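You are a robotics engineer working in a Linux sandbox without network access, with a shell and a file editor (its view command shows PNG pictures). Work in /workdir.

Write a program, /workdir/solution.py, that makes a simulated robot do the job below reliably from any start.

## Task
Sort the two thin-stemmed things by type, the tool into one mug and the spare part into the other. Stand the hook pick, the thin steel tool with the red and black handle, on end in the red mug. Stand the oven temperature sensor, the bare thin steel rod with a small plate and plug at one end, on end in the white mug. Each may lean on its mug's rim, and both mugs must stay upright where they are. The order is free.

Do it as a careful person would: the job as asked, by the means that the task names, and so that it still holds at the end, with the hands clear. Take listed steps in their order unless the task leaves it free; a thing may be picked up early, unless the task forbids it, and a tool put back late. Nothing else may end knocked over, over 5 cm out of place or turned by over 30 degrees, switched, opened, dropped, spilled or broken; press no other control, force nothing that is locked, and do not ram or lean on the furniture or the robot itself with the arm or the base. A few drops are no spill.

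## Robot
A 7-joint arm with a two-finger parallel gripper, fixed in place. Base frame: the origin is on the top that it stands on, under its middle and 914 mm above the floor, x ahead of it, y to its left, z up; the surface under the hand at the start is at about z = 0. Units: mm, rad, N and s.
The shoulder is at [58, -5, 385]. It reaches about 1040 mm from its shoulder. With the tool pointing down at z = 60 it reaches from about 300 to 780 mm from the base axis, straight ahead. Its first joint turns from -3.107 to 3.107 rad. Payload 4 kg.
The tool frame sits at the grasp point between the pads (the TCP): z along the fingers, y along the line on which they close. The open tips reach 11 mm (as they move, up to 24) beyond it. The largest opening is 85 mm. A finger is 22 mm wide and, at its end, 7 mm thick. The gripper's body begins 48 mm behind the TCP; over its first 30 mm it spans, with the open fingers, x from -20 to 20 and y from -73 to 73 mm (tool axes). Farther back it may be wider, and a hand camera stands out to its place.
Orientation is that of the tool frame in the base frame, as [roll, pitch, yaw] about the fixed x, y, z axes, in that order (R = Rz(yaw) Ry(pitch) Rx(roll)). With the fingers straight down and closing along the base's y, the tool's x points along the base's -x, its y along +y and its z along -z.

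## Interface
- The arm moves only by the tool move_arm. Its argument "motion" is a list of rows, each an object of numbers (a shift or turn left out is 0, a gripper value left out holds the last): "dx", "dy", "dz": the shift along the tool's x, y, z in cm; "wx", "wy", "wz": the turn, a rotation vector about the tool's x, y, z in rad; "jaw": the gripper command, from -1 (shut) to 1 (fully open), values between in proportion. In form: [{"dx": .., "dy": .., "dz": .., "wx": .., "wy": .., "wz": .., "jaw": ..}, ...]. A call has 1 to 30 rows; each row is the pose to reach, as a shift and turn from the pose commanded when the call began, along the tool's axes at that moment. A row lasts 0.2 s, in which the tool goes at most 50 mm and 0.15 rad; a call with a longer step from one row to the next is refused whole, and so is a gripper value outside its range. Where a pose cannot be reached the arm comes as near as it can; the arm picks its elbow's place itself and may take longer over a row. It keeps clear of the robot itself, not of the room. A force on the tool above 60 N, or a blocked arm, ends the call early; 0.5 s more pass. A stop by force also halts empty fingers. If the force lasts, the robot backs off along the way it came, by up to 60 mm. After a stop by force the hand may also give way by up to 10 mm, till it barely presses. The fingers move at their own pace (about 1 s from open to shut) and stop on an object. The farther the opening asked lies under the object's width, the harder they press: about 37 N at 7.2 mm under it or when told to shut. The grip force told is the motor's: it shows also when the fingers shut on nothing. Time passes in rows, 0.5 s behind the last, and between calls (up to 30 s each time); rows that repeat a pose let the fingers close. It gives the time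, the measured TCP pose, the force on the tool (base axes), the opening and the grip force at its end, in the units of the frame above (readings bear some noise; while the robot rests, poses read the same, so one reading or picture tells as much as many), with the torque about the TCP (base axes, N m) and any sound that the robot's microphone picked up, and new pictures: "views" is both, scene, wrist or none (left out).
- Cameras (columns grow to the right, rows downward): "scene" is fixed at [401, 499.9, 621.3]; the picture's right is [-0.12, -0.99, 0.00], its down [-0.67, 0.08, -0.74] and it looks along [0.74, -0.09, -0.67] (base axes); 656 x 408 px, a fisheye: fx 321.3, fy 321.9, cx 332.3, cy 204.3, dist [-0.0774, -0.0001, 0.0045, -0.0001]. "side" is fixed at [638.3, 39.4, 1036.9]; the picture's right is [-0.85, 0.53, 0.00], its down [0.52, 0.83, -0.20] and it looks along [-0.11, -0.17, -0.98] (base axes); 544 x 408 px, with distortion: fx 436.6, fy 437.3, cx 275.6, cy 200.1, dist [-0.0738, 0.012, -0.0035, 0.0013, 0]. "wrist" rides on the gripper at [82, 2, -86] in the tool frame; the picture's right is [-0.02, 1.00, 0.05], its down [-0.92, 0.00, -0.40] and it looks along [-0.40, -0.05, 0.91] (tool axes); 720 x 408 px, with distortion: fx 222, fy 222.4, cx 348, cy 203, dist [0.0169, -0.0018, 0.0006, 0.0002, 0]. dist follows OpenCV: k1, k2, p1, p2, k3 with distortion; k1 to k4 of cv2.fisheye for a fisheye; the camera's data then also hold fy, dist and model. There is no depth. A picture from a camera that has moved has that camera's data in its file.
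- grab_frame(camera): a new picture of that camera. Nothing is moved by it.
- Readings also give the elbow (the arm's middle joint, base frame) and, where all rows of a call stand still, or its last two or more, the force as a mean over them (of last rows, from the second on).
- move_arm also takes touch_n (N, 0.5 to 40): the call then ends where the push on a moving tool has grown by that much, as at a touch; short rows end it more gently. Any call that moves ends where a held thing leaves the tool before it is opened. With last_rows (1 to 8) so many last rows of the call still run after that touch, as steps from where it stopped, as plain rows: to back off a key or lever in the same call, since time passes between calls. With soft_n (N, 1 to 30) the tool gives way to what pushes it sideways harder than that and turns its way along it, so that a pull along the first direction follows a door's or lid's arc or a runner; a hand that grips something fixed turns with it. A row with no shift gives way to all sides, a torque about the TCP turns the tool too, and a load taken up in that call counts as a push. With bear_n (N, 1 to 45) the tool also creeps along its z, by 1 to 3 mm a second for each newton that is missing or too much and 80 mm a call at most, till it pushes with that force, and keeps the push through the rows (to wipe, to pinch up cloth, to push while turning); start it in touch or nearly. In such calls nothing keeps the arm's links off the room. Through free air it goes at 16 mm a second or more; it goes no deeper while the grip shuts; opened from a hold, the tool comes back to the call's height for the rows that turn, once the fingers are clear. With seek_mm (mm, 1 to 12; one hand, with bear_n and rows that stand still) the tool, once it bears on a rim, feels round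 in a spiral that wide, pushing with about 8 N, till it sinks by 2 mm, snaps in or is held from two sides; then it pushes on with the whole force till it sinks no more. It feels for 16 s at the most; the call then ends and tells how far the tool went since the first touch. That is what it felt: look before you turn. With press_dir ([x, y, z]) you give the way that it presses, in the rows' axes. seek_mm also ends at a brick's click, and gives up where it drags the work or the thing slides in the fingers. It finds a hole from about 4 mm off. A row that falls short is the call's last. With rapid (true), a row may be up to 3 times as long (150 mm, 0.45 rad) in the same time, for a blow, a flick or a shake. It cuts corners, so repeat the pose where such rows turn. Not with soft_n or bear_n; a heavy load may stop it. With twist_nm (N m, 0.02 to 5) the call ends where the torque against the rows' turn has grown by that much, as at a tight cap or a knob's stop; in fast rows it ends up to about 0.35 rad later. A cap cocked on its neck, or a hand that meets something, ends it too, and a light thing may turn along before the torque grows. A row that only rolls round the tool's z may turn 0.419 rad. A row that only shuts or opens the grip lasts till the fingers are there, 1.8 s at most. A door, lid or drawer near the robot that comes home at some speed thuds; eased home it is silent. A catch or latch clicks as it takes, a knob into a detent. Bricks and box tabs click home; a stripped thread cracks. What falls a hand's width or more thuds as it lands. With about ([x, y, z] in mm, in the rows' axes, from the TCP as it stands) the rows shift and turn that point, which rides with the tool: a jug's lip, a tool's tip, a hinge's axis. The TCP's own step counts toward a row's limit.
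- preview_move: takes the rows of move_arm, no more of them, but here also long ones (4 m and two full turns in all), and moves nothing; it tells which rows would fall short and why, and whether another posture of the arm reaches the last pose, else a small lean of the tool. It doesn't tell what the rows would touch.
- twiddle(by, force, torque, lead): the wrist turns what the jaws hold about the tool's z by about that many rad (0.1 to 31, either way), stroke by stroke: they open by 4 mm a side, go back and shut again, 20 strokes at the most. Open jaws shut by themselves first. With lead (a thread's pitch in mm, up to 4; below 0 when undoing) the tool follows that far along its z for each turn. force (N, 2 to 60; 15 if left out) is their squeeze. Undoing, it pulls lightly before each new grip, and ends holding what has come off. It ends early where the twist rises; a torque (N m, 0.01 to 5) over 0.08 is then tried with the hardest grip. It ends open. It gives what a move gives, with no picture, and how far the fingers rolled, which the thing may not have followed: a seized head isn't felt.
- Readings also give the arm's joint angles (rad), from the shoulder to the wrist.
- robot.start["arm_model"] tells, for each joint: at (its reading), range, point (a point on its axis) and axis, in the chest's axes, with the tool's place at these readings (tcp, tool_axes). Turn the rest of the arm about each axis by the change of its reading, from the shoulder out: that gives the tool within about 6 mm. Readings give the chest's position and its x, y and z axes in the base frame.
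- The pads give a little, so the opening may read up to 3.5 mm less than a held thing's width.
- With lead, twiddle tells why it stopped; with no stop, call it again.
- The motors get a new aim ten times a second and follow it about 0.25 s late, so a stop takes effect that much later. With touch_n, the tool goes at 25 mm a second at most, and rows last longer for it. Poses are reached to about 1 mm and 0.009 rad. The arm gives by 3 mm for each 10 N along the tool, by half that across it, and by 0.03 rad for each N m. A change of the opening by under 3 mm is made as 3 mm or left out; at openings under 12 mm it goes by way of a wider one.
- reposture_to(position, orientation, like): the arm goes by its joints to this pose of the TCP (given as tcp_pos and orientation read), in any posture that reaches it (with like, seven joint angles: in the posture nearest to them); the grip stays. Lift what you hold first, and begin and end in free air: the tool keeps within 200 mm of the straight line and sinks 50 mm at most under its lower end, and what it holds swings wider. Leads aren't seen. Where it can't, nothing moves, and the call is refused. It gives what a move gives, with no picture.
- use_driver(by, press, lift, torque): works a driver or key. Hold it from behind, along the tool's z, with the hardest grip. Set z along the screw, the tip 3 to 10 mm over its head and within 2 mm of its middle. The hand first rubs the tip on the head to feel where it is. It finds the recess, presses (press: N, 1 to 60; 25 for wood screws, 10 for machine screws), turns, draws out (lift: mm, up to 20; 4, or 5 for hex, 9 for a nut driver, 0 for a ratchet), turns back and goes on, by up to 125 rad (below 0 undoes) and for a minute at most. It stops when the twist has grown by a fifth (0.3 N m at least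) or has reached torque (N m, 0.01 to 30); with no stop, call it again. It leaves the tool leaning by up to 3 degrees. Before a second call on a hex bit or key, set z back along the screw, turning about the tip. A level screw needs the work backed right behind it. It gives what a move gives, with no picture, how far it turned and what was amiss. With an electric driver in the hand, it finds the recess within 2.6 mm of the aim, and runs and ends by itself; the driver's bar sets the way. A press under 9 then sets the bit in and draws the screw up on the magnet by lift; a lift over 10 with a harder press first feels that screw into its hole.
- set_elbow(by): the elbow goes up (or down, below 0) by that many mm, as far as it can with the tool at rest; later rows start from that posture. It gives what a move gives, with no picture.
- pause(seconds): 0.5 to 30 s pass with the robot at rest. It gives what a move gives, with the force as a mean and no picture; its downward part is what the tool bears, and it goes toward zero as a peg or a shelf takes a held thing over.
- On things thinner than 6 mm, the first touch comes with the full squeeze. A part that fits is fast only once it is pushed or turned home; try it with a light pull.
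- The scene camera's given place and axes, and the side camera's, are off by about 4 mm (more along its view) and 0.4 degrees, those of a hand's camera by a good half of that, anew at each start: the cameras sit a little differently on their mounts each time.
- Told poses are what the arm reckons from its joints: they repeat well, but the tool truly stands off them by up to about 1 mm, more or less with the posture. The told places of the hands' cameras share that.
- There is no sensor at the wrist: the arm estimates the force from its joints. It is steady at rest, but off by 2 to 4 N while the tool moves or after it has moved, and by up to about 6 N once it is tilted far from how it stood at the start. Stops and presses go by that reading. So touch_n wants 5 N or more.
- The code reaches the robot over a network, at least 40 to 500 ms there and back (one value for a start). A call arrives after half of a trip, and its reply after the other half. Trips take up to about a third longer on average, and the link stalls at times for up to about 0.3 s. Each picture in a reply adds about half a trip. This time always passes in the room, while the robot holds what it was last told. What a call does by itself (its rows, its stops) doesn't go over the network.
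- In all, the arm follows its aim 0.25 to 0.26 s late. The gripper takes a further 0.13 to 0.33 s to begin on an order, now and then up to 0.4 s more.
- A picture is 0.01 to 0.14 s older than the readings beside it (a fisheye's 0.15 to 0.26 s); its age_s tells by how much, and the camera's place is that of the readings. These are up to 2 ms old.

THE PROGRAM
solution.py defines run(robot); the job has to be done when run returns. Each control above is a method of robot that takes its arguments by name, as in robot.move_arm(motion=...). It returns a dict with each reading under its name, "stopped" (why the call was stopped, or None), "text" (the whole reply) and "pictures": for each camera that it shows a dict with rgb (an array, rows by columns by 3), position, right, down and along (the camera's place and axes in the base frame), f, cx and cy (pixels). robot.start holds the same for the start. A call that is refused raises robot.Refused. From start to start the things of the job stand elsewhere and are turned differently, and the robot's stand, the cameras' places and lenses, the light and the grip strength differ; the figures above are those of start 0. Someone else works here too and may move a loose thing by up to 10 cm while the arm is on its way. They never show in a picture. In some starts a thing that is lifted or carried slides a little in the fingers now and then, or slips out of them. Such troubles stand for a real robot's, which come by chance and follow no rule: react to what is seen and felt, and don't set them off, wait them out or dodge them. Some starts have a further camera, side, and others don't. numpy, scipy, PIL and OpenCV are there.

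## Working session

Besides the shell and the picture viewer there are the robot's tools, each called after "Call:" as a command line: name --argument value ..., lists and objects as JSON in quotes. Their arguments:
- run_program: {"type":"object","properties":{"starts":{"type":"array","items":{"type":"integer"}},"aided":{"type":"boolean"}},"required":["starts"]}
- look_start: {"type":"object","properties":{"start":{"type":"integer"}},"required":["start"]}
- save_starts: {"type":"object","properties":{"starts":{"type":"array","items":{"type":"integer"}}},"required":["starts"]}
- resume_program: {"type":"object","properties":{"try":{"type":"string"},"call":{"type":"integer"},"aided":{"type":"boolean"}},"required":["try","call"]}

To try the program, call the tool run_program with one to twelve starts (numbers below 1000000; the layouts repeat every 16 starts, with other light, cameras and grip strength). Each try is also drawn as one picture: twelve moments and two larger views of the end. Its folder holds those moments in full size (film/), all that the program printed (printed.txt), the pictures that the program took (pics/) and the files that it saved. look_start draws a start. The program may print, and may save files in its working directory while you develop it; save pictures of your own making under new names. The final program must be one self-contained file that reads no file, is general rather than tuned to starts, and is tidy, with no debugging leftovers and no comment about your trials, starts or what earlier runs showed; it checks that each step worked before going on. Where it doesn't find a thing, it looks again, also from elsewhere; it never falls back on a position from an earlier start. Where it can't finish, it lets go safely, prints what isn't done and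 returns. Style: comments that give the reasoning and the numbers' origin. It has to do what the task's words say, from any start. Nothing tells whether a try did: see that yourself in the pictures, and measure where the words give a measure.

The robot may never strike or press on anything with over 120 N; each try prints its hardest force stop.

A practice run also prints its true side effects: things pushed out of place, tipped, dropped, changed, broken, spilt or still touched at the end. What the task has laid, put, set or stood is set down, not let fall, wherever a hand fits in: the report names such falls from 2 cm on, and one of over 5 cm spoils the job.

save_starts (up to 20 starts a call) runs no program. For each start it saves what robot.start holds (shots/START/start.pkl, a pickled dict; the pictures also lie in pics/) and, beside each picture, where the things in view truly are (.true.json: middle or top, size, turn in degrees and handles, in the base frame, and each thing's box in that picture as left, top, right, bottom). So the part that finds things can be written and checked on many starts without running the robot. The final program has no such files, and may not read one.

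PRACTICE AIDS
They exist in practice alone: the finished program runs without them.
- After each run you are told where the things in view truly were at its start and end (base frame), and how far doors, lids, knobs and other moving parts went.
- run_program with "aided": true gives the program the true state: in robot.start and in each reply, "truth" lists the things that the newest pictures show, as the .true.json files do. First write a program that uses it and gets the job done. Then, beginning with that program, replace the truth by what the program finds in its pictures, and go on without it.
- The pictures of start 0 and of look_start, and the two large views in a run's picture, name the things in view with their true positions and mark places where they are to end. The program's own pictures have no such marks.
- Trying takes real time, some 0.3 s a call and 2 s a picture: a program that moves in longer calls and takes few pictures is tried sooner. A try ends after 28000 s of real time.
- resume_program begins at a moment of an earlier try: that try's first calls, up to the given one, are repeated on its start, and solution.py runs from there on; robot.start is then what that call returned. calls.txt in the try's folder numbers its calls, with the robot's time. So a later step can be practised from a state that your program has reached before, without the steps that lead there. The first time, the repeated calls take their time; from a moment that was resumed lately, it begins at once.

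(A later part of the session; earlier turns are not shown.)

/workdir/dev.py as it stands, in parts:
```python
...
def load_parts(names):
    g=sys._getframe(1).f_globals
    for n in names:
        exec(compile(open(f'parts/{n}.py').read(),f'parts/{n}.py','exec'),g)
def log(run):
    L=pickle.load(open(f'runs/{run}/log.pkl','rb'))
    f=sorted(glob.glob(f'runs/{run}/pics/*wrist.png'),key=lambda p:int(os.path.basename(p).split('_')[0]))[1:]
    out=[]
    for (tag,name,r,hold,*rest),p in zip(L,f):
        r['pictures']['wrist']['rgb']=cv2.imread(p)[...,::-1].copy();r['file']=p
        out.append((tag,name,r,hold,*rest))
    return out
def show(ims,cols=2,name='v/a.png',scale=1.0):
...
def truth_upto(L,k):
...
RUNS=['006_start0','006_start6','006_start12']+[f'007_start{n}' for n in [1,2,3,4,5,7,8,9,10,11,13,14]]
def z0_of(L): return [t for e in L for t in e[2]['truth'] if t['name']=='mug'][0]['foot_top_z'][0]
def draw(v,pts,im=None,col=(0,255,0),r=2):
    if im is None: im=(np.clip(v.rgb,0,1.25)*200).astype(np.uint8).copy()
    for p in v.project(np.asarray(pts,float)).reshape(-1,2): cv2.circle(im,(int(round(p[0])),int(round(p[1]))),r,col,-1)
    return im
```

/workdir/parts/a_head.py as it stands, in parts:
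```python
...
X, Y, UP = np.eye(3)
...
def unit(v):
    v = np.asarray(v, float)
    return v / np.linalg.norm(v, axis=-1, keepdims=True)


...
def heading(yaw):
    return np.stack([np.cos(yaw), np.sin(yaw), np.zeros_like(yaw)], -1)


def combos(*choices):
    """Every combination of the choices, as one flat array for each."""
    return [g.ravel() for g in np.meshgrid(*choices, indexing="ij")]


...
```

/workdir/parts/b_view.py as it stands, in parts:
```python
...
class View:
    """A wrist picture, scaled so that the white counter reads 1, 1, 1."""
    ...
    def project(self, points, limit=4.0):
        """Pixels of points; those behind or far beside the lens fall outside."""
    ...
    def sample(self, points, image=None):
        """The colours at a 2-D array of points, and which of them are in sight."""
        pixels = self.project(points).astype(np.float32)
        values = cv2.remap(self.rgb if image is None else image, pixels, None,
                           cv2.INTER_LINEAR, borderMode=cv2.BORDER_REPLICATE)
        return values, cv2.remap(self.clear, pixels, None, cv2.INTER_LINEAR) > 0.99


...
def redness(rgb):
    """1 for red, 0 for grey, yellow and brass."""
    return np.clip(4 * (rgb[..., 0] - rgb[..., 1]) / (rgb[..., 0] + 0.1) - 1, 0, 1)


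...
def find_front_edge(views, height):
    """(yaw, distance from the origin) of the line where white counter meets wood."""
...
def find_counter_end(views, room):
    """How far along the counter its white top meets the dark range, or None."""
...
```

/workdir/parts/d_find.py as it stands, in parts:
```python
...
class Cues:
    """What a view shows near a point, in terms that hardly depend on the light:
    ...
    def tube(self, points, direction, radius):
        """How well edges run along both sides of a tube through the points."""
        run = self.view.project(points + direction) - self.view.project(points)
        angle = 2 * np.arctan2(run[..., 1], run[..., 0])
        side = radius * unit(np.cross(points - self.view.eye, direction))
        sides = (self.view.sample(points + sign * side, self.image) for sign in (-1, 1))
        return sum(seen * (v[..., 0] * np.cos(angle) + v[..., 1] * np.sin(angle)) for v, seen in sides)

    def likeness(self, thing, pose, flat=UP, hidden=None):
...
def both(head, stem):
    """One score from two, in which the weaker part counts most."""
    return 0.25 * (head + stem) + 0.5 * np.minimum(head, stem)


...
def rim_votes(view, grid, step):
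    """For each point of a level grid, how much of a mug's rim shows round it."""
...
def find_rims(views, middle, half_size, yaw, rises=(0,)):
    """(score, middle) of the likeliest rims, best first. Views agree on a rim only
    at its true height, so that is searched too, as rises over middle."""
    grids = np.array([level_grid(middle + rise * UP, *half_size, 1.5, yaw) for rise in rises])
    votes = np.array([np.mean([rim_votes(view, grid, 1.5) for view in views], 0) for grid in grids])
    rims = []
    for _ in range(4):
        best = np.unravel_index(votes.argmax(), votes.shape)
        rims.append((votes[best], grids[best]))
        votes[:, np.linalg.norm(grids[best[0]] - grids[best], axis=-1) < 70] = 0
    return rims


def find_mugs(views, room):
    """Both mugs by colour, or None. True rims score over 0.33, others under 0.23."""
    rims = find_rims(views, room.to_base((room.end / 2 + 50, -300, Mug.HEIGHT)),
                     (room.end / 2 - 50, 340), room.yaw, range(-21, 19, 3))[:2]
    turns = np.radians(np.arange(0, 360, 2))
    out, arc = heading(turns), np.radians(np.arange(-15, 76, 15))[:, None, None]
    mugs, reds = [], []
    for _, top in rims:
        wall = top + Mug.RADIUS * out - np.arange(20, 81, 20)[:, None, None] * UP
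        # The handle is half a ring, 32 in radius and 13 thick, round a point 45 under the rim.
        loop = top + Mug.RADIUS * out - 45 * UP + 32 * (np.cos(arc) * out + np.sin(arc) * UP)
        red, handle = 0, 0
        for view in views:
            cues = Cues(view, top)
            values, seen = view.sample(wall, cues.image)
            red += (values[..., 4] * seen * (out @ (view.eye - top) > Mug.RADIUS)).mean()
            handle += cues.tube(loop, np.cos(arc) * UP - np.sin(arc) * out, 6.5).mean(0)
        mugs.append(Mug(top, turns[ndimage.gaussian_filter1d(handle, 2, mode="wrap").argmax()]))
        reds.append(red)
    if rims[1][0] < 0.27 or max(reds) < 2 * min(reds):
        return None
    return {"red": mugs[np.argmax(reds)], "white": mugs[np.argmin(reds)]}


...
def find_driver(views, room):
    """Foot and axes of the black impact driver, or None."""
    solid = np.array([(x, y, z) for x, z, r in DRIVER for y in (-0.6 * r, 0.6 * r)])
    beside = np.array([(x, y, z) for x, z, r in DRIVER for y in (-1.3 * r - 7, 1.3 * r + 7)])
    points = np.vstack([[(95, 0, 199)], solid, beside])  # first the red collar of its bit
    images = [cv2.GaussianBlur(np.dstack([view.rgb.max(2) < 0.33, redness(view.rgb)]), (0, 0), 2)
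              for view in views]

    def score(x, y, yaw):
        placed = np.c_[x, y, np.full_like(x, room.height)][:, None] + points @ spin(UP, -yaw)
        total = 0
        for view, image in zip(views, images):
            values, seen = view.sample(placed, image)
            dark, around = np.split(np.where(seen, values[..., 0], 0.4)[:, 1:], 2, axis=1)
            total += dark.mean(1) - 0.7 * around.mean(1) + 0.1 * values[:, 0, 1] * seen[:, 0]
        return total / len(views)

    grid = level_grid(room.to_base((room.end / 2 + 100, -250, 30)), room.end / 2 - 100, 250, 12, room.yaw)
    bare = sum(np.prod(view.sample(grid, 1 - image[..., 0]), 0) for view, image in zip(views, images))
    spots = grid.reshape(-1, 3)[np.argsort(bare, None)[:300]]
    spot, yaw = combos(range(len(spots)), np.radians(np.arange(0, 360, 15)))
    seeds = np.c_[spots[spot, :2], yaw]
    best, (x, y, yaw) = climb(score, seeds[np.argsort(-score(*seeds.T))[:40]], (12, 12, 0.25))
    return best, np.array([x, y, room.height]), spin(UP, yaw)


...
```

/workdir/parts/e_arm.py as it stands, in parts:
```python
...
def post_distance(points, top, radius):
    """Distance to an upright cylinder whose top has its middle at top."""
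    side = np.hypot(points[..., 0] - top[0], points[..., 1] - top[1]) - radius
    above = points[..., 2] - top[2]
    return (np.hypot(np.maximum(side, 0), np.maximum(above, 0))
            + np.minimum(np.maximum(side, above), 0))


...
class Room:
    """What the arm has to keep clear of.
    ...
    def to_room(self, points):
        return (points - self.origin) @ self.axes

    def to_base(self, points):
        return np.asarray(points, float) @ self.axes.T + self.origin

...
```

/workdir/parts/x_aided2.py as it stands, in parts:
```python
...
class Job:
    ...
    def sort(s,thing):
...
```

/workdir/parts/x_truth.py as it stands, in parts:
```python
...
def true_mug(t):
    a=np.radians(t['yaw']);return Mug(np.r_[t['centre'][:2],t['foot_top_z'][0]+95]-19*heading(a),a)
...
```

View /workdir/v/a.png

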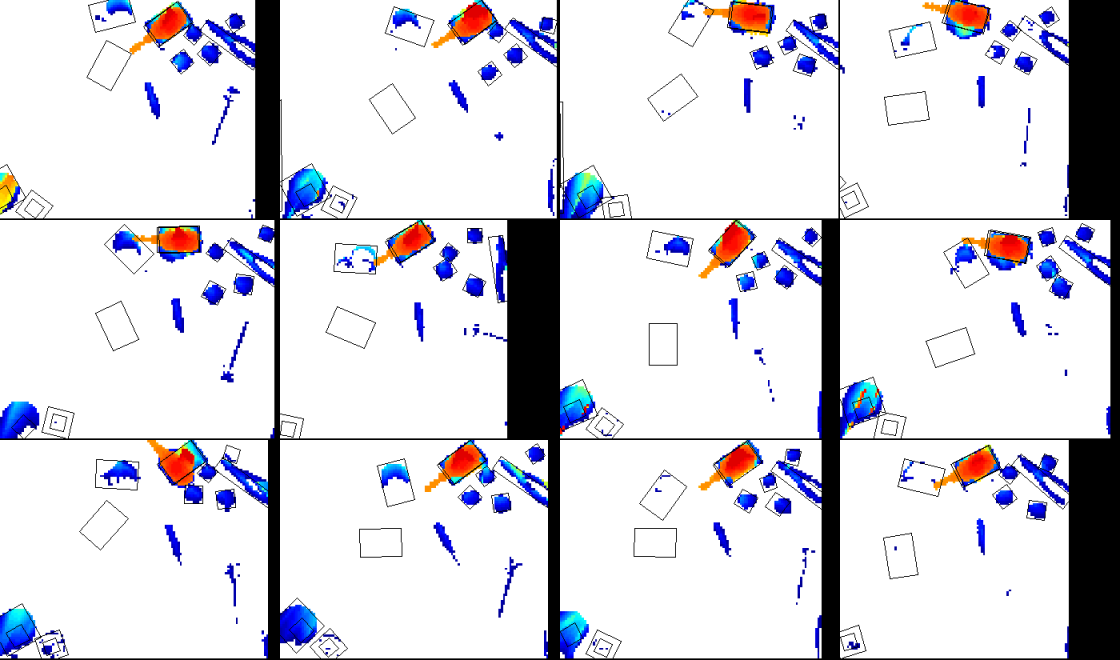

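```bash
cd /workdir && python3 - <<'EOF'
s=open('parts/d_find.py').read()
s=s.replace('''        return sum(seen * (v[..., 0] * np.cos(angle) + v[..., 1] * np.sin(angle)) for v, seen in sides)
''','''        return both(*((seen * (v[..., 0] * np.cos(angle) + v[..., 1] * np.sin(angle))).mean(0)
                      for v, seen in sides))
''').replace("6.5).mean(0)","6.5)")
s=s.replace('''    points = np.vstack([[(95, 0, 199)], solid, beside])  # first the red collar of its bit
''','''    collar = [(95, y, 199) for y in (-18, 0, 18)]  # red, on its bit
    points = np.vstack([collar, solid, beside])
''').replace('''            dark, around = np.split(np.where(seen, values[..., 0], 0.4)[:, 1:], 2, axis=1)
            total += dark.mean(1) - 0.7 * around.mean(1) + 0.1 * values[:, 0, 1] * seen[:, 0]
''','''            dark, around = np.split(values[:, 3:, 0], 2, axis=1)
            total += (np.minimum(*np.split(seen[:, 3:], 2, axis=1)) * (1.5 * dark - around - 0.5)).mean(1)
            total += 0.15 * seen[:, 1] * (values[:, :3, 1] @ (-1, 2, -1))
''').replace("redness(view.rgb)]), (0, 0), 2)","redness(view.rgb)]), (0, 0), 1.5)")
open('parts/d_find.py','w').write(s)
EOF
cat > t_d2.py <<'EOF'
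from dev import *
load_parts(['a_head','b_view','c_things','d_find','e_arm','x_truth'])
np.set_printoptions(suppress=True,precision=0,linewidth=200)
cl=climb
def climb(score,seeds,spans):
    global SC;SC=score;return cl(score,seeds,spans)
for run in RUNS:
  L=log(run);z0=z0_of(L);T=truth_upto(L,len(L));views=[];o=[]
  for k,e in enumerate(L):
    if e[0]!='survey': continue
    views.append(View(e[2]))
    if L[k+1][0]=='survey': continue
    room=Room(*find_front_edge(views,0));room.end=find_counter_end(views,room)
    mugs=find_mugs(views,room);M=sorted([true_mug(t) for t in T.values() if t['name']=='mug'],key=lambda m:room.to_room(m.top)[1])
    room.origin[2]=np.mean([m.top[2] for m in mugs.values()])-93
    d=T['impact driver'];bit=np.r_[d['centre'][:2],z0+198]+120*heading(np.radians(d['yaw']));D=find_driver(views,room)
    x,y,a=combos(d['centre'][0]+np.arange(-20.,21,5),d['centre'][1]+np.arange(-20.,21,5),np.radians(d['yaw']+np.arange(30,331,6)))
    o.append(f"{[round(np.degrees(np.angle(np.exp(1j*(mugs[c].handle-m.handle))))) for c,m in zip(['white','red'],M)]} {D[0]:.2f}/{SC(x,y,a).max():.2f} e{np.linalg.norm(D[1]+D[2]@(120,0,198)-bit):.0f}");views=[]
  print(run[9:],*o)
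EOF
python3 t_d2.py
```

```text
0 [0, -1] 0.43/0.20 e6 [4, 1] 0.43/0.18 e6
6 [1, 2] 0.50/0.23 e5 [-1, 4] 0.37/0.27 e4
12 [-1, -1] 0.41/0.25 e7
1 [-1, 1] 0.38/0.17 e3 [5, 1] 0.39/0.15 e5 [-101, 5] 0.24/0.13 e2 [1, 123] 0.35/0.13 e4
2 [-1, 0] 0.32/0.15 e8
3 [-105, -2] 0.36/0.14 e7
4 [0, 176] 0.24/0.16 e8 [160, 0] 0.36/0.19 e5
5 [1, -21] 0.32/0.18 e4 [-1, 3] 0.32/0.12 e4
7 [0, 3] 0.44/0.24 e6 [2, 1] 0.48/0.19 e8 [-172, -1] 0.29/0.16 e6
8 [3, 1] 0.53/0.21 e5Traceback (most recent call last):
  File "/workdir/t_d2.py", line 15, in <module>
    room.origin[2]=np.mean([m.top[2] for m in mugs.values()])-93
                                              ^^^^^^^^^^^
AttributeError: 'NoneType' object has no attribute 'values'
```

```bash
cd /workdir && cat >> dev.py <<'EOF'
def surveys(L):
    out=[];cur=[]
    for k,e in enumerate(L):
        if e[0]=='survey': cur.append(e[2])
        elif cur: out.append(cur);cur=[]
    return out
EOF
cat > t_s.py <<'EOF'
from dev import *
load_parts(['a_head','b_view','c_things','d_find','e_arm','x_truth'])
ims=[]
for S in surveys(log('007_start9')):
    views=[View(r) for r in S];room=Room(*find_front_edge(views,0));room.end=find_counter_end(views,room)
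    print(np.round([s for s,p in find_rims(views,room.to_base((room.end/2+50,-300,95)),(room.end/2-50,340),room.yaw,range(-18,15,3))],2),find_mugs(views,room) is None)
for n,j,c in [(3,0,0),(4,0,1),(4,1,0),(7,2,0),(1,2,0),(9,0,1)]:
    L=log(f'007_start{n}');views=[View(r) for r in surveys(L)[j]];room=Room(*find_front_edge(views,0))
    m=sorted([true_mug(t) for t in truth_upto(L,len(L)).values() if t['name']=='mug'],key=lambda m:room.to_room(m.top)[1])[c]
    for v in views:
        im=draw(v,[m.top+71*heading(m.handle)-45*UP],r=1);ims.append(cv2.resize(cv2.getRectSubPix(im,(120,120),tuple(v.project(m.top-40*UP))),(176,176)))
        if n==9: print(v.sample(np.array([[m.top-50*UP+39*unit((v.eye-m.top)*(1,1,0))]]))[0].round(2))
show(ims,8)
EOF
python3 t_s.py
```

```text
[0.51 0.5  0.16 0.16] False
[0.44 0.39 0.23 0.19] False
[0.51 0.25 0.21 0.19] True
[0.48 0.33 0.2  0.17] False
[0.5  0.4  0.18 0.17] False
[0.48 0.28 0.18 0.15] False
[[[0.77 0.65 0.61]]]
[[[0.69 0.27 0.12]]]
[[[0.72 0.27 0.13]]]
[[[0.49 0.3  0.23]]]
```

View /workdir/v/a.png

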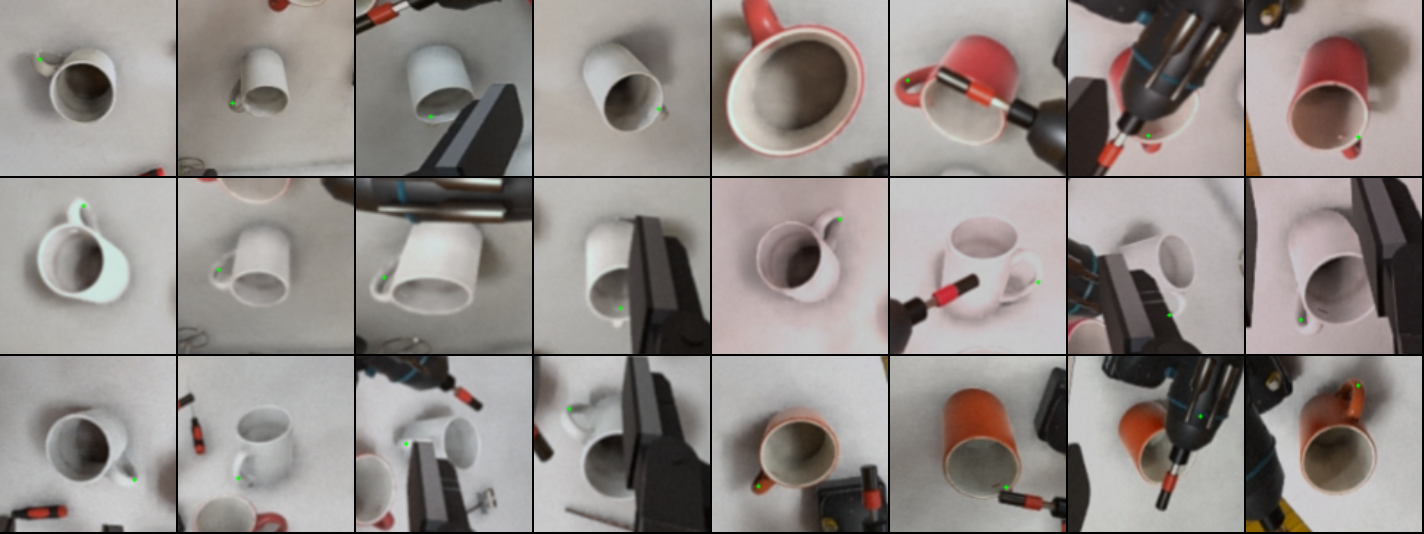

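```bash
cd /workdir && cat > t_h3.py <<'EOF'
from dev import *
load_parts(['a_head','b_view','c_things','d_find','e_arm','x_truth'])
turns=np.radians(np.arange(0,360,2));out,arc=heading(turns),np.radians(np.arange(-30,76,15))[:,None,None]
D=[];RS=[]
for run in RUNS:
  L=log(run);T=truth_upto(L,len(L))
  for S in surveys(L):
    views=[View(r) for r in S];room=Room(*find_front_edge(views,0));room.end=find_counter_end(views,room)
    rims=find_rims(views,room.to_base((room.end/2+50,-300,95)),(room.end/2-50,340),room.yaw,range(-18,15,3));RS.append([r[0] for r in rims])
    for _,top in rims[:2]:
      m=min([true_mug(t) for t in T.values() if t['name']=='mug'],key=lambda m:np.linalg.norm(m.top-top));assert np.linalg.norm(m.top-top)<15;RS[-1].append(top[2]-m.top[2])
      loop=top+39*out-45*UP+32*(np.cos(arc)*out+np.sin(arc)*UP);direction=np.cos(arc)*UP-np.sin(arc)*out;V=[]
      for view in views:
        c=Cues(view,top);run_=view.project(loop+direction)-view.project(loop);angle=2*np.arctan2(run_[...,1],run_[...,0]);side=6.5*unit(np.cross(loop-view.eye,direction))
        S_=[view.sample(loop+s*side,c.image) for s in(-1,1)]
        ray=loop+np.arange(-90,91,10.)[:,None,None,None]*unit(view.eye-loop)
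        hit=(post_distance(ray,top,42)<0)&(ray[...,2]>top[2]-95)
        V.append((S_[0][1]&S_[1][1],hit[10:].any(0),hit.any(0),*[v[...,0]*np.cos(angle)+v[...,1]*np.sin(angle) for v,_ in S_],*[v[...,2] for v,_ in S_]))
      D.append((m.handle,np.array(V,float)))
pickle.dump(D,open('han.pkl','wb'));RS=np.array(RS);print(np.sort(RS[:,1])[:5],np.sort(RS[:,2])[-5:],RS[:,4:].mean(),RS[:,4:].mean(1).std())
EOF
python3 - <<'EOF'
s=open('parts/d_find.py').read()
s=s.replace('''    votes = np.array([np.mean([rim_votes(view, grid, 1.5) for view in views], 0) for grid in grids])
''','''    votes = np.array([[rim_votes(view, grid, 1.5) for grid in grids] for view in views])
    votes = np.sort(votes, 0)[-3:].mean(0)  # it may be hidden in the other views
''')
open('parts/d_find.py','w').write(s)
EOF
python3 t_h3.py; cat > t_h4.py <<'EOF'
import pickle,numpy as np
from scipy import ndimage
D=pickle.load(open('han.pkl','rb'));turns=np.radians(np.arange(0,360,2))
def test(name,f):
    bad=0;mar=[]
    for h,V in D:
        e=ndimage.gaussian_filter1d(f(*V.transpose(1,0,2,3)),2,mode='wrap');near=np.cos(turns-h)>np.cos(.3);mar.append((e[near].max()-e[~near].max())/e.std())
    mar=np.sort(mar);print(name,(mar<0).sum(),len(mar),mar[:6].round(2))
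test('tube',lambda s,b,o,l,r,bl,br:(s*(l+r)).sum((0,1)))
test('tube-behind',lambda s,b,o,l,r,bl,br:(s*(1-b)*(l+r)).sum((0,1)))
test('tube-over',lambda s,b,o,l,r,bl,br:(s*(1-o)*(l+r)).sum((0,1)))
for k in(.1,.2,.3):
  test(f'tube-over-{k}',lambda s,b,o,l,r,bl,br:(s*(1-o)*(l+r-k)).sum((0,1)))
  test(f'tanh-over-{k}',lambda s,b,o,l,r,bl,br:(s*(1-o)*(np.tanh(3*(l+r))-k)).sum((0,1)))
  test(f'tanh2-over-{k}',lambda s,b,o,l,r,bl,br:(s*(1-o)*(np.tanh(5*l)+np.tanh(5*r)-2*k)).sum((0,1)))
  test(f'tanh2-behind-{k}',lambda s,b,o,l,r,bl,br:(s*(1-b)*(np.tanh(5*l)+np.tanh(5*r)-2*k)).sum((0,1)))
EOF
python3 t_h4.py
```

```text
[0.32966535 0.35496253 0.36493382 0.41331015 0.42567265] [0.2617505  0.26452215 0.27013923 0.29004906 0.30323379] -3.9411764705882355 3.103045718896841
tube 3 68 [-0.48 -0.32 -0.03  0.07  0.07  0.26]
tube-behind 1 68 [-0.2   0.1   0.45  0.5   0.57  0.7 ]
tube-over 2 68 [-0.25 -0.16  0.03  0.12  0.35  0.37]
tube-over-0.1 2 68 [-0.2  -0.01  0.03  0.15  0.4   0.59]
tanh-over-0.1 9 68 [-0.72 -0.59 -0.46 -0.15 -0.13 -0.11]
tanh2-over-0.1 3 68 [-0.29 -0.15 -0.07  0.    0.07  0.1 ]
tanh2-behind-0.1 2 68 [-0.08 -0.05  0.07  0.1   0.18  0.25]
tube-over-0.2 2 68 [-0.14 -0.04  0.18  0.27  0.34  0.42]
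tanh-over-0.2 6 68 [-0.64 -0.43 -0.33 -0.21 -0.16 -0.  ]
tanh2-over-0.2 2 68 [-0.18 -0.12  0.03  0.07  0.12  0.13]
tanh2-behind-0.2 1 68 [-0.29  0.02  0.19  0.28  0.32  0.32]
tube-over-0.3 2 68 [-0.08 -0.08  0.08  0.2   0.44  0.49]
tanh-over-0.3 5 68 [-0.56 -0.37 -0.33 -0.17 -0.08  0.  ]
tanh2-over-0.3 3 68 [-0.39 -0.14 -0.01  0.09  0.13  0.13]
tanh2-behind-0.3 1 68 [-0.44  0.08  0.16  0.19  0.24  0.26]
```

```bash
cd /workdir && ls -la . parts runs | head -100 && wc -l parts/*.py && cat parts/a_head.py parts/b_view.py parts/c_things.py
```

```text
.:
total 20876
drwxr-xr-x  8 agent agent     4096 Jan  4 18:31 .
drwxr-xr-x 22 root  root      4096 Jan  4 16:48 ..
-rw-r--r--  1 agent agent     1235 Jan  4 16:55 camlib.py
-rw-r--r--  1 agent agent     2456 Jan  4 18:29 dev.py
-rw-r--r--  1 agent agent     2100 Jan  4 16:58 edge0.py
-rw-r--r--  1 agent agent     1156 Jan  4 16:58 edges.pkl
-rw-r--r--  1 agent agent    66588 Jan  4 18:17 find.pkl
-rw-r--r--  1 agent agent 21132573 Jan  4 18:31 han.pkl
drwxr-xr-x  2 agent agent     4096 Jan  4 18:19 parts
drwxr-xr-x  2 agent agent     4096 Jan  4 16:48 pics
drwxr-xr-x 21 agent agent     4096 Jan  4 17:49 runs
-rw-r--r--  1 agent agent      564 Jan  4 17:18 sheet.py
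drwxr-xr-x 62 agent agent     4096 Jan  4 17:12 shots
-rw-r--r--  1 agent agent    44522 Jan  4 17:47 solution.py
drwxr-xr-x  3 agent agent     4096 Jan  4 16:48 start0
-rw-r--r--  1 agent agent     1131 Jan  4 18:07 t_avg.py
-rw-r--r--  1 agent agent     1301 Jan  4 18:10 t_avg2.py
-rw-r--r--  1 agent agent      808 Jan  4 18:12 t_cal.py
-rw-r--r--  1 agent agent     1201 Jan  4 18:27 t_d2.py
-rw-r--r--  1 agent agent      969 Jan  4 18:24 t_drv.py
-rw-r--r--  1 agent agent     1129 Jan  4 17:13 t_edge.py
-rw-r--r--  1 agent agent      685 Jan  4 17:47 t_end.py
-rw-r--r--  1 agent agent     1871 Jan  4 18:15 t_find.py
-rw-r--r--  1 agent agent     1577 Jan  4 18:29 t_h3.py
-rw-r--r--  1 agent agent      998 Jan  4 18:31 t_h4.py
-rw-r--r--  1 agent agent      926 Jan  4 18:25 t_han.py
-rw-r--r--  1 agent agent     1834 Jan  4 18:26 t_hull.py
-rw-r--r--  1 agent agent     1217 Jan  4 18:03 t_lay.py
-rw-r--r--  1 agent agent      919 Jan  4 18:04 t_lay2.py
-rw-r--r--  1 agent agent     1299 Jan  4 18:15 t_mug.py
-rw-r--r--  1 agent agent     2056 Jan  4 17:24 t_plan.py
-rw-r--r--  1 agent agent      988 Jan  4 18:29 t_s.py
-rw-r--r--  1 agent agent      811 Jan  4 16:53 tab.py
drwxr-xr-x  2 agent agent     4096 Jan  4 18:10 v

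parts:
total 92
drwxr-xr-x 2 agent agent  4096 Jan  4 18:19 .
drwxr-xr-x 8 agent agent  4096 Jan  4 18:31 ..
-rw-r--r-- 1 agent agent  1389 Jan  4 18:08 a_head.py
-rw-r--r-- 1 agent agent  6419 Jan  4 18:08 b_view.py
-rw-r--r-- 1 agent agent  2738 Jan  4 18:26 c_things.py
-rw-r--r-- 1 agent agent 13417 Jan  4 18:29 d_find.py
-rw-r--r-- 1 agent agent  7937 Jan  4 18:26 e_arm.py
-rw-r--r-- 1 agent agent 10887 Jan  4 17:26 f_motion.py
-rw-r--r-- 1 agent agent  8154 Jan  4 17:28 g_plan.py
-rw-r--r-- 1 agent agent  1875 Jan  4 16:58 kin0.py
-rw-r--r-- 1 agent agent  5669 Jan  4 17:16 x_aided1.py
-rw-r--r-- 1 agent agent  6668 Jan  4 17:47 x_aided2.py
-rw-r--r-- 1 agent agent  1229 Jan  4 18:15 x_truth.py

runs:
total 84
drwxr-xr-x 21 agent agent 4096 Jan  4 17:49 .
drwxr-xr-x  8 agent agent 4096 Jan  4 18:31 ..
drwxr-xr-x  4 agent agent 4096 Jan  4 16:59 002_start0
drwxr-xr-x  4 agent agent 4096 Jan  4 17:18 005_start4
drwxr-xr-x  4 agent agent 4096 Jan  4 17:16 005_start6
drwxr-xr-x  4 agent agent 4096 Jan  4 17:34 006_start0
drwxr-xr-x  4 agent agent 4096 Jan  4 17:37 006_start1
drwxr-xr-x  4 agent agent 4096 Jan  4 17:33 006_start12
drwxr-xr-x  4 agent agent 4096 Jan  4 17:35 006_start6
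drwxr-xr-x  4 agent agent 4096 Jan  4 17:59 007_start1
drwxr-xr-x  4 agent agent 4096 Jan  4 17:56 007_start10
drwxr-xr-x  4 agent agent 4096 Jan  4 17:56 007_start11
drwxr-xr-x  4 agent agent 4096 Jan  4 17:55 007_start13
drwxr-xr-x  4 agent agent 4096 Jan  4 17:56 007_start14
drwxr-xr-x  4 agent agent 4096 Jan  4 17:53 007_start2
drwxr-xr-x  4 agent agent 4096 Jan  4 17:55 007_start3
drwxr-xr-x  4 agent agent 4096 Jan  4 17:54 007_start4
drwxr-xr-x  4 agent agent 4096 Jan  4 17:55 007_start5
drwxr-xr-x  4 agent agent 4096 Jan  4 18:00 007_start7
drwxr-xr-x  4 agent agent 4096 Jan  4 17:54 007_start8
drwxr-xr-x  4 agent agent 4096 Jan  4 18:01 007_start9
   48 parts/a_head.py
  136 parts/b_view.py
   71 parts/c_things.py
  246 parts/d_find.py
  160 parts/e_arm.py
  209 parts/f_motion.py
  173 parts/g_plan.py
   38 parts/kin0.py
   83 parts/x_aided1.py
   97 parts/x_aided2.py
   19 parts/x_truth.py
 1280 total
"""Stand the hook pick in the red mug and the oven sensor in the white mug.

Each thing is taken by its thin stem and stood heavy end down, which keeps its
weight inside the mug. All seeing is done with the wrist camera, the only one
that can always be pointed at the work. Units are mm, rad and N, in the base
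frame unless a comment says otherwise.
"""
import itertools
from dataclasses import dataclass
from types import SimpleNamespace

import cv2
import numpy as np
from scipy import ndimage, optimize
from scipy.spatial.transform import Rotation

X, Y, UP = np.eye(3)


class Setback(Exception):
    """A step did not work out; the job looks again and carries on."""


def unit(v):
    v = np.asarray(v, float)
    return v / np.linalg.norm(v, axis=-1, keepdims=True)


def spin(axis, angle):
    """Rotation matrices about one unit axis, for one angle or many."""
    k = np.cross(np.eye(3), axis)
    angle = np.asarray(angle, float)[..., None, None]
    return np.eye(3) + np.sin(angle) * k + (1 - np.cos(angle)) * (k @ k)


def heading(yaw):
    return np.stack([np.cos(yaw), np.sin(yaw), np.zeros_like(yaw)], -1)


def combos(*choices):
    """Every combination of the choices, as one flat array for each."""
    return [g.ravel() for g in np.meshgrid(*choices, indexing="ij")]


def disk(radius):
    return cv2.getStructuringElement(cv2.MORPH_ELLIPSE, (2 * radius + 1,) * 2)


# ------------------------------------------------------------------ pictures

class View:
    """A wrist picture, scaled so that the white counter reads 1, 1, 1."""

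    def __init__(self, reading):
        pic = reading["pictures"]["wrist"]
        self.eye = np.array(pic["position"], float)
        self.axes = np.array([pic["right"], pic["down"], pic["along"]], float)
        self.focal = np.array([pic["f"], pic.get("fy", pic["f"])])
        self.middle = np.array([pic["cx"], pic["cy"]])
        self.dist = np.array(pic.get("dist", np.zeros(5)), float)
        self.tcp, self.tool = tool_pose(reading)
        rgb = np.asarray(pic["rgb"], np.float32)
        self.size = np.array(rgb.shape[1::-1])
        # The counter is the palest thing: take the palest 5 % of the pixels.
        pale = rgb.min(2)
        self.rgb = rgb / np.median(rgb[pale >= np.percentile(pale, 95)], 0)
        self.clear = self._beside_fingers(reading["width"])

    def _beside_fingers(self, opening):
        """1 where the room shows, 0 where the hand is in the way."""
        clear = np.ones(self.rgb.shape[:2], np.float32)
        for block in finger_blocks(opening):
            corners = self.project(self.tcp + block @ self.tool.T, limit=np.inf)
            cv2.fillConvexPoly(clear, cv2.convexHull(np.int32(corners.round())), 0)
        return clear

    def project(self, points, limit=4.0):
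        """Pixels of points; those behind or far beside the lens fall outside."""
        local = (points - self.eye) @ self.axes.T
        depth = np.maximum(local[..., 2], 1e-3)
        x, y = local[..., 0] / depth, local[..., 1] / depth
        outside = x * x + y * y > limit
        r2 = np.minimum(x * x + y * y, 4.0)
        k1, k2, p1, p2, k3 = self.dist
        gain = 1 + r2 * (k1 + r2 * (k2 + r2 * k3))
        bent = np.stack([x * gain + 2 * p1 * x * y + p2 * (r2 + 2 * x * x),
                         y * gain + 2 * p2 * x * y + p1 * (r2 + 2 * y * y)], -1)
        return np.where(outside[..., None], -99.0, bent * self.focal + self.middle)

    def sample(self, points, image=None):
        """The colours at a 2-D array of points, and which of them are in sight."""
        pixels = self.project(points).astype(np.float32)
        values = cv2.remap(self.rgb if image is None else image, pixels, None,
                           cv2.INTER_LINEAR, borderMode=cv2.BORDER_REPLICATE)
        return values, cv2.remap(self.clear, pixels, None, cv2.INTER_LINEAR) > 0.99


def tool_pose(reading):
    return (np.array(reading["tcp_pos"], float),
            Rotation.from_euler("xyz", reading["orientation"]).as_matrix())


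def tip_reach(opening):
    """How far the tips lie beyond the TCP: 24 shut, 11 open, on an arc between."""
    return 24 - 13 * (max(opening, 0) / 85) ** 2


def finger_blocks(opening):
    """Corners (tool frame) of convex blocks that cover the hand in the picture."""
    def section(half_x, inner, outer, z):
        return [(x, y, z) for x in (-half_x, half_x) for y in (inner, outer)]

    gap, tip = opening / 2, tip_reach(opening)
    pad = section(14, gap - 2.5, gap + 10, tip + 2) + section(14, gap - 2.5, gap + 17, tip - 38)
    link = section(21, gap - 5, gap + 30, tip - 36) + section(22, 4, 76, -75)
    palm = section(40, -40, 40, -72) + section(22, -26, 26, -47)
    return [np.array(b) * (1, side, 1) for b in (pad, link, palm) for side in (-1, 1)]


def saturation(rgb):
    return 1 - rgb.min(-1) / np.maximum(rgb.max(-1), 1e-3)


def redness(rgb):
    """1 for red, 0 for grey, yellow and brass."""
    return np.clip(4 * (rgb[..., 0] - rgb[..., 1]) / (rgb[..., 0] + 0.1) - 1, 0, 1)


def is_white(rgb):
    return (rgb.min(-1) > 0.38) & (saturation(rgb) < 0.25)


def level_grid(centre, half_x, half_y, step, yaw=0.0):
    """Points on a level plane, columns along the heading yaw and rows across it."""
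    x, y = np.meshgrid(np.arange(-half_x, half_x + step / 2, step),
                       np.arange(-half_y, half_y + step / 2, step))
    return centre + x[..., None] * heading(yaw) + y[..., None] * heading(yaw + np.pi / 2)


def find_front_edge(views, height):
    """(yaw, distance from the origin) of the line where white counter meets wood."""
    grid = level_grid(np.array([450, 0, height]), 650, 900, 3)
    border, white_area = [], []
    for view in views:
        rgb, seen = view.sample(grid, cv2.GaussianBlur(view.rgb, (0, 0), 0.8))
        white = cv2.morphologyEx(np.uint8(is_white(rgb) & seen), cv2.MORPH_OPEN, disk(2))
        outline = white > cv2.erode(white, disk(1))
        wood = (saturation(rgb) > 0.35) & (rgb.max(-1) > 0.2)
        # A border on wood votes twice, one on anything else that is dark once.
        for beyond in (wood, wood | (rgb.max(-1) < 0.3)):
            beyond = cv2.erode(np.uint8(beyond & seen), disk(1))
            border.append(grid[outline & (cv2.dilate(beyond, disk(4)) > 0)])
        white_area.append(grid[::3, ::3][white[::3, ::3] > 0])
    border, white_area = np.vstack(border), np.vstack(white_area)
    # The robot is clamped to that edge, so the line passes within 400 of it.
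    bins = np.arange(0, 480, 2.0)
    best = (0, 0, 0)
    for yaw in np.radians(np.arange(-180, 180, 0.5)):
        out = heading(yaw + np.pi / 2)
        votes = np.convolve(np.histogram(border @ out, bins)[0], np.ones(3), "same")
        white = np.histogram(white_area @ out, bins)[0].cumsum()
        # White within 60 beyond a line speaks against it.
        score = votes[:200] - 0.5 * (white[30:230] - white[3:203])
        best = max(best, (score.max(), yaw, bins[score.argmax()] + 1))
    score, yaw, distance = best
    if score < 50:
        return None
    on_line = border[np.abs(border @ heading(yaw + np.pi / 2) - distance) < 5]
    slope, distance = np.polyfit(on_line @ heading(yaw), on_line @ heading(yaw + np.pi / 2), 1)
    return yaw + slope, distance


def find_counter_end(views, room):
    """How far along the counter its white top meets the dark range, or None."""
    grid = level_grid(room.to_base((1000, -300, 0)), 450, 280, 2, room.yaw)
    votes = 0.0
    for view in views:
        rgb, seen = view.sample(grid)
        near, far = rgb[:, :-8].mean(-1), rgb[:, 8:].mean(-1)
        votes += (seen[:, :-8] & seen[:, 8:] & (near > 0.4) & (far < 0.55 * near)).mean(0)
    votes = ndimage.gaussian_filter1d(votes, 3)
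    return room.to_room(grid[0, votes.argmax() + 4])[0] if votes.max() > 0.4 else None


# -------------------------------------------------------------------- things

@dataclass
class Pose:
    """Where a thing is: the middle of its heavy end, and the way to its tip."""
    foot: np.ndarray
    axis: np.ndarray

    def at(self, along):
        return self.foot + np.multiply.outer(along, self.axis)

    @property
    def yaw(self):
        return np.arctan2(self.axis[1], self.axis[0])


@dataclass(frozen=True)
class Thing:
    """A thing's shape, as measured in close pictures, from its heavy end on."""
    name: str
    mug: str
    length: float
    head: tuple        # length and half width of the heavy end
    stem: float        # radius
    rests: tuple       # height of the axis at foot and tip when it lies
    handholds: tuple   # places where the fingers fit, to shift it on the counter

    def lying(self, x, y, yaw, height):
        """Its pose on the counter with its middle at x, y, for one place or many."""
        axis = unit(heading(yaw) + (self.rests[1] - self.rests[0]) / self.length * UP)
        middle = np.stack([x, y, np.full_like(x, height + np.mean(self.rests))], -1)
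        return Pose(middle - self.length / 2 * axis, axis)

    def radius(self, along):
        return np.where(np.asarray(along) <= self.head[0], self.head[1], self.stem)

    def distance(self, points, pose):
        length, half_width = self.head
        head = line_distance(points, pose.at(half_width / 2), pose.at(length - 4)) - half_width
        return np.minimum(head, line_distance(points, pose.foot, pose.at(self.length)) - 4)


PICK = Thing("hook pick", "red", 217, (88, 10), 1.5, (9.5, 9.0), (40, 110, 130))
SENSOR = Thing("oven temperature sensor", "white", 175, (37, 20), 2.5, (7.4, 4.0),
               (60, 80, 100, 125, 150))

# The impact driver as balls (ahead, up, radius): battery, grip, head, chuck and bit.
DRIVER = [(-28, 25, 34), (18, 25, 34), (-15, 70, 22), (-15, 100, 18), (-13, 130, 18),
          (-8, 162, 24), (-30, 203, 28), (-5, 212, 29), (22, 201, 26), (48, 199, 14),
          (66, 199, 11), (86, 199, 6), (100, 199, 7), (116, 199, 7)]


@dataclass
class Mug:
    top: np.ndarray          # middle of the rim
    handle: float = None     # its heading, where seen

    RADIUS = 39              # outside; the wall is 4 thick
    HEIGHT = 95
    FLOOR = 8

    def distance(self, points):
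        body = post_distance(points, self.top, self.RADIUS)
        below_rim = self.top - 10 * UP
        if self.handle is None:
            return np.minimum(body, post_distance(points, below_rim, self.RADIUS + 38))
        loop = [post_distance(points, below_rim + (self.RADIUS + out) * heading(self.handle), 12)
                for out in (10, 28)]
        return np.min([body, *loop], 0)
```

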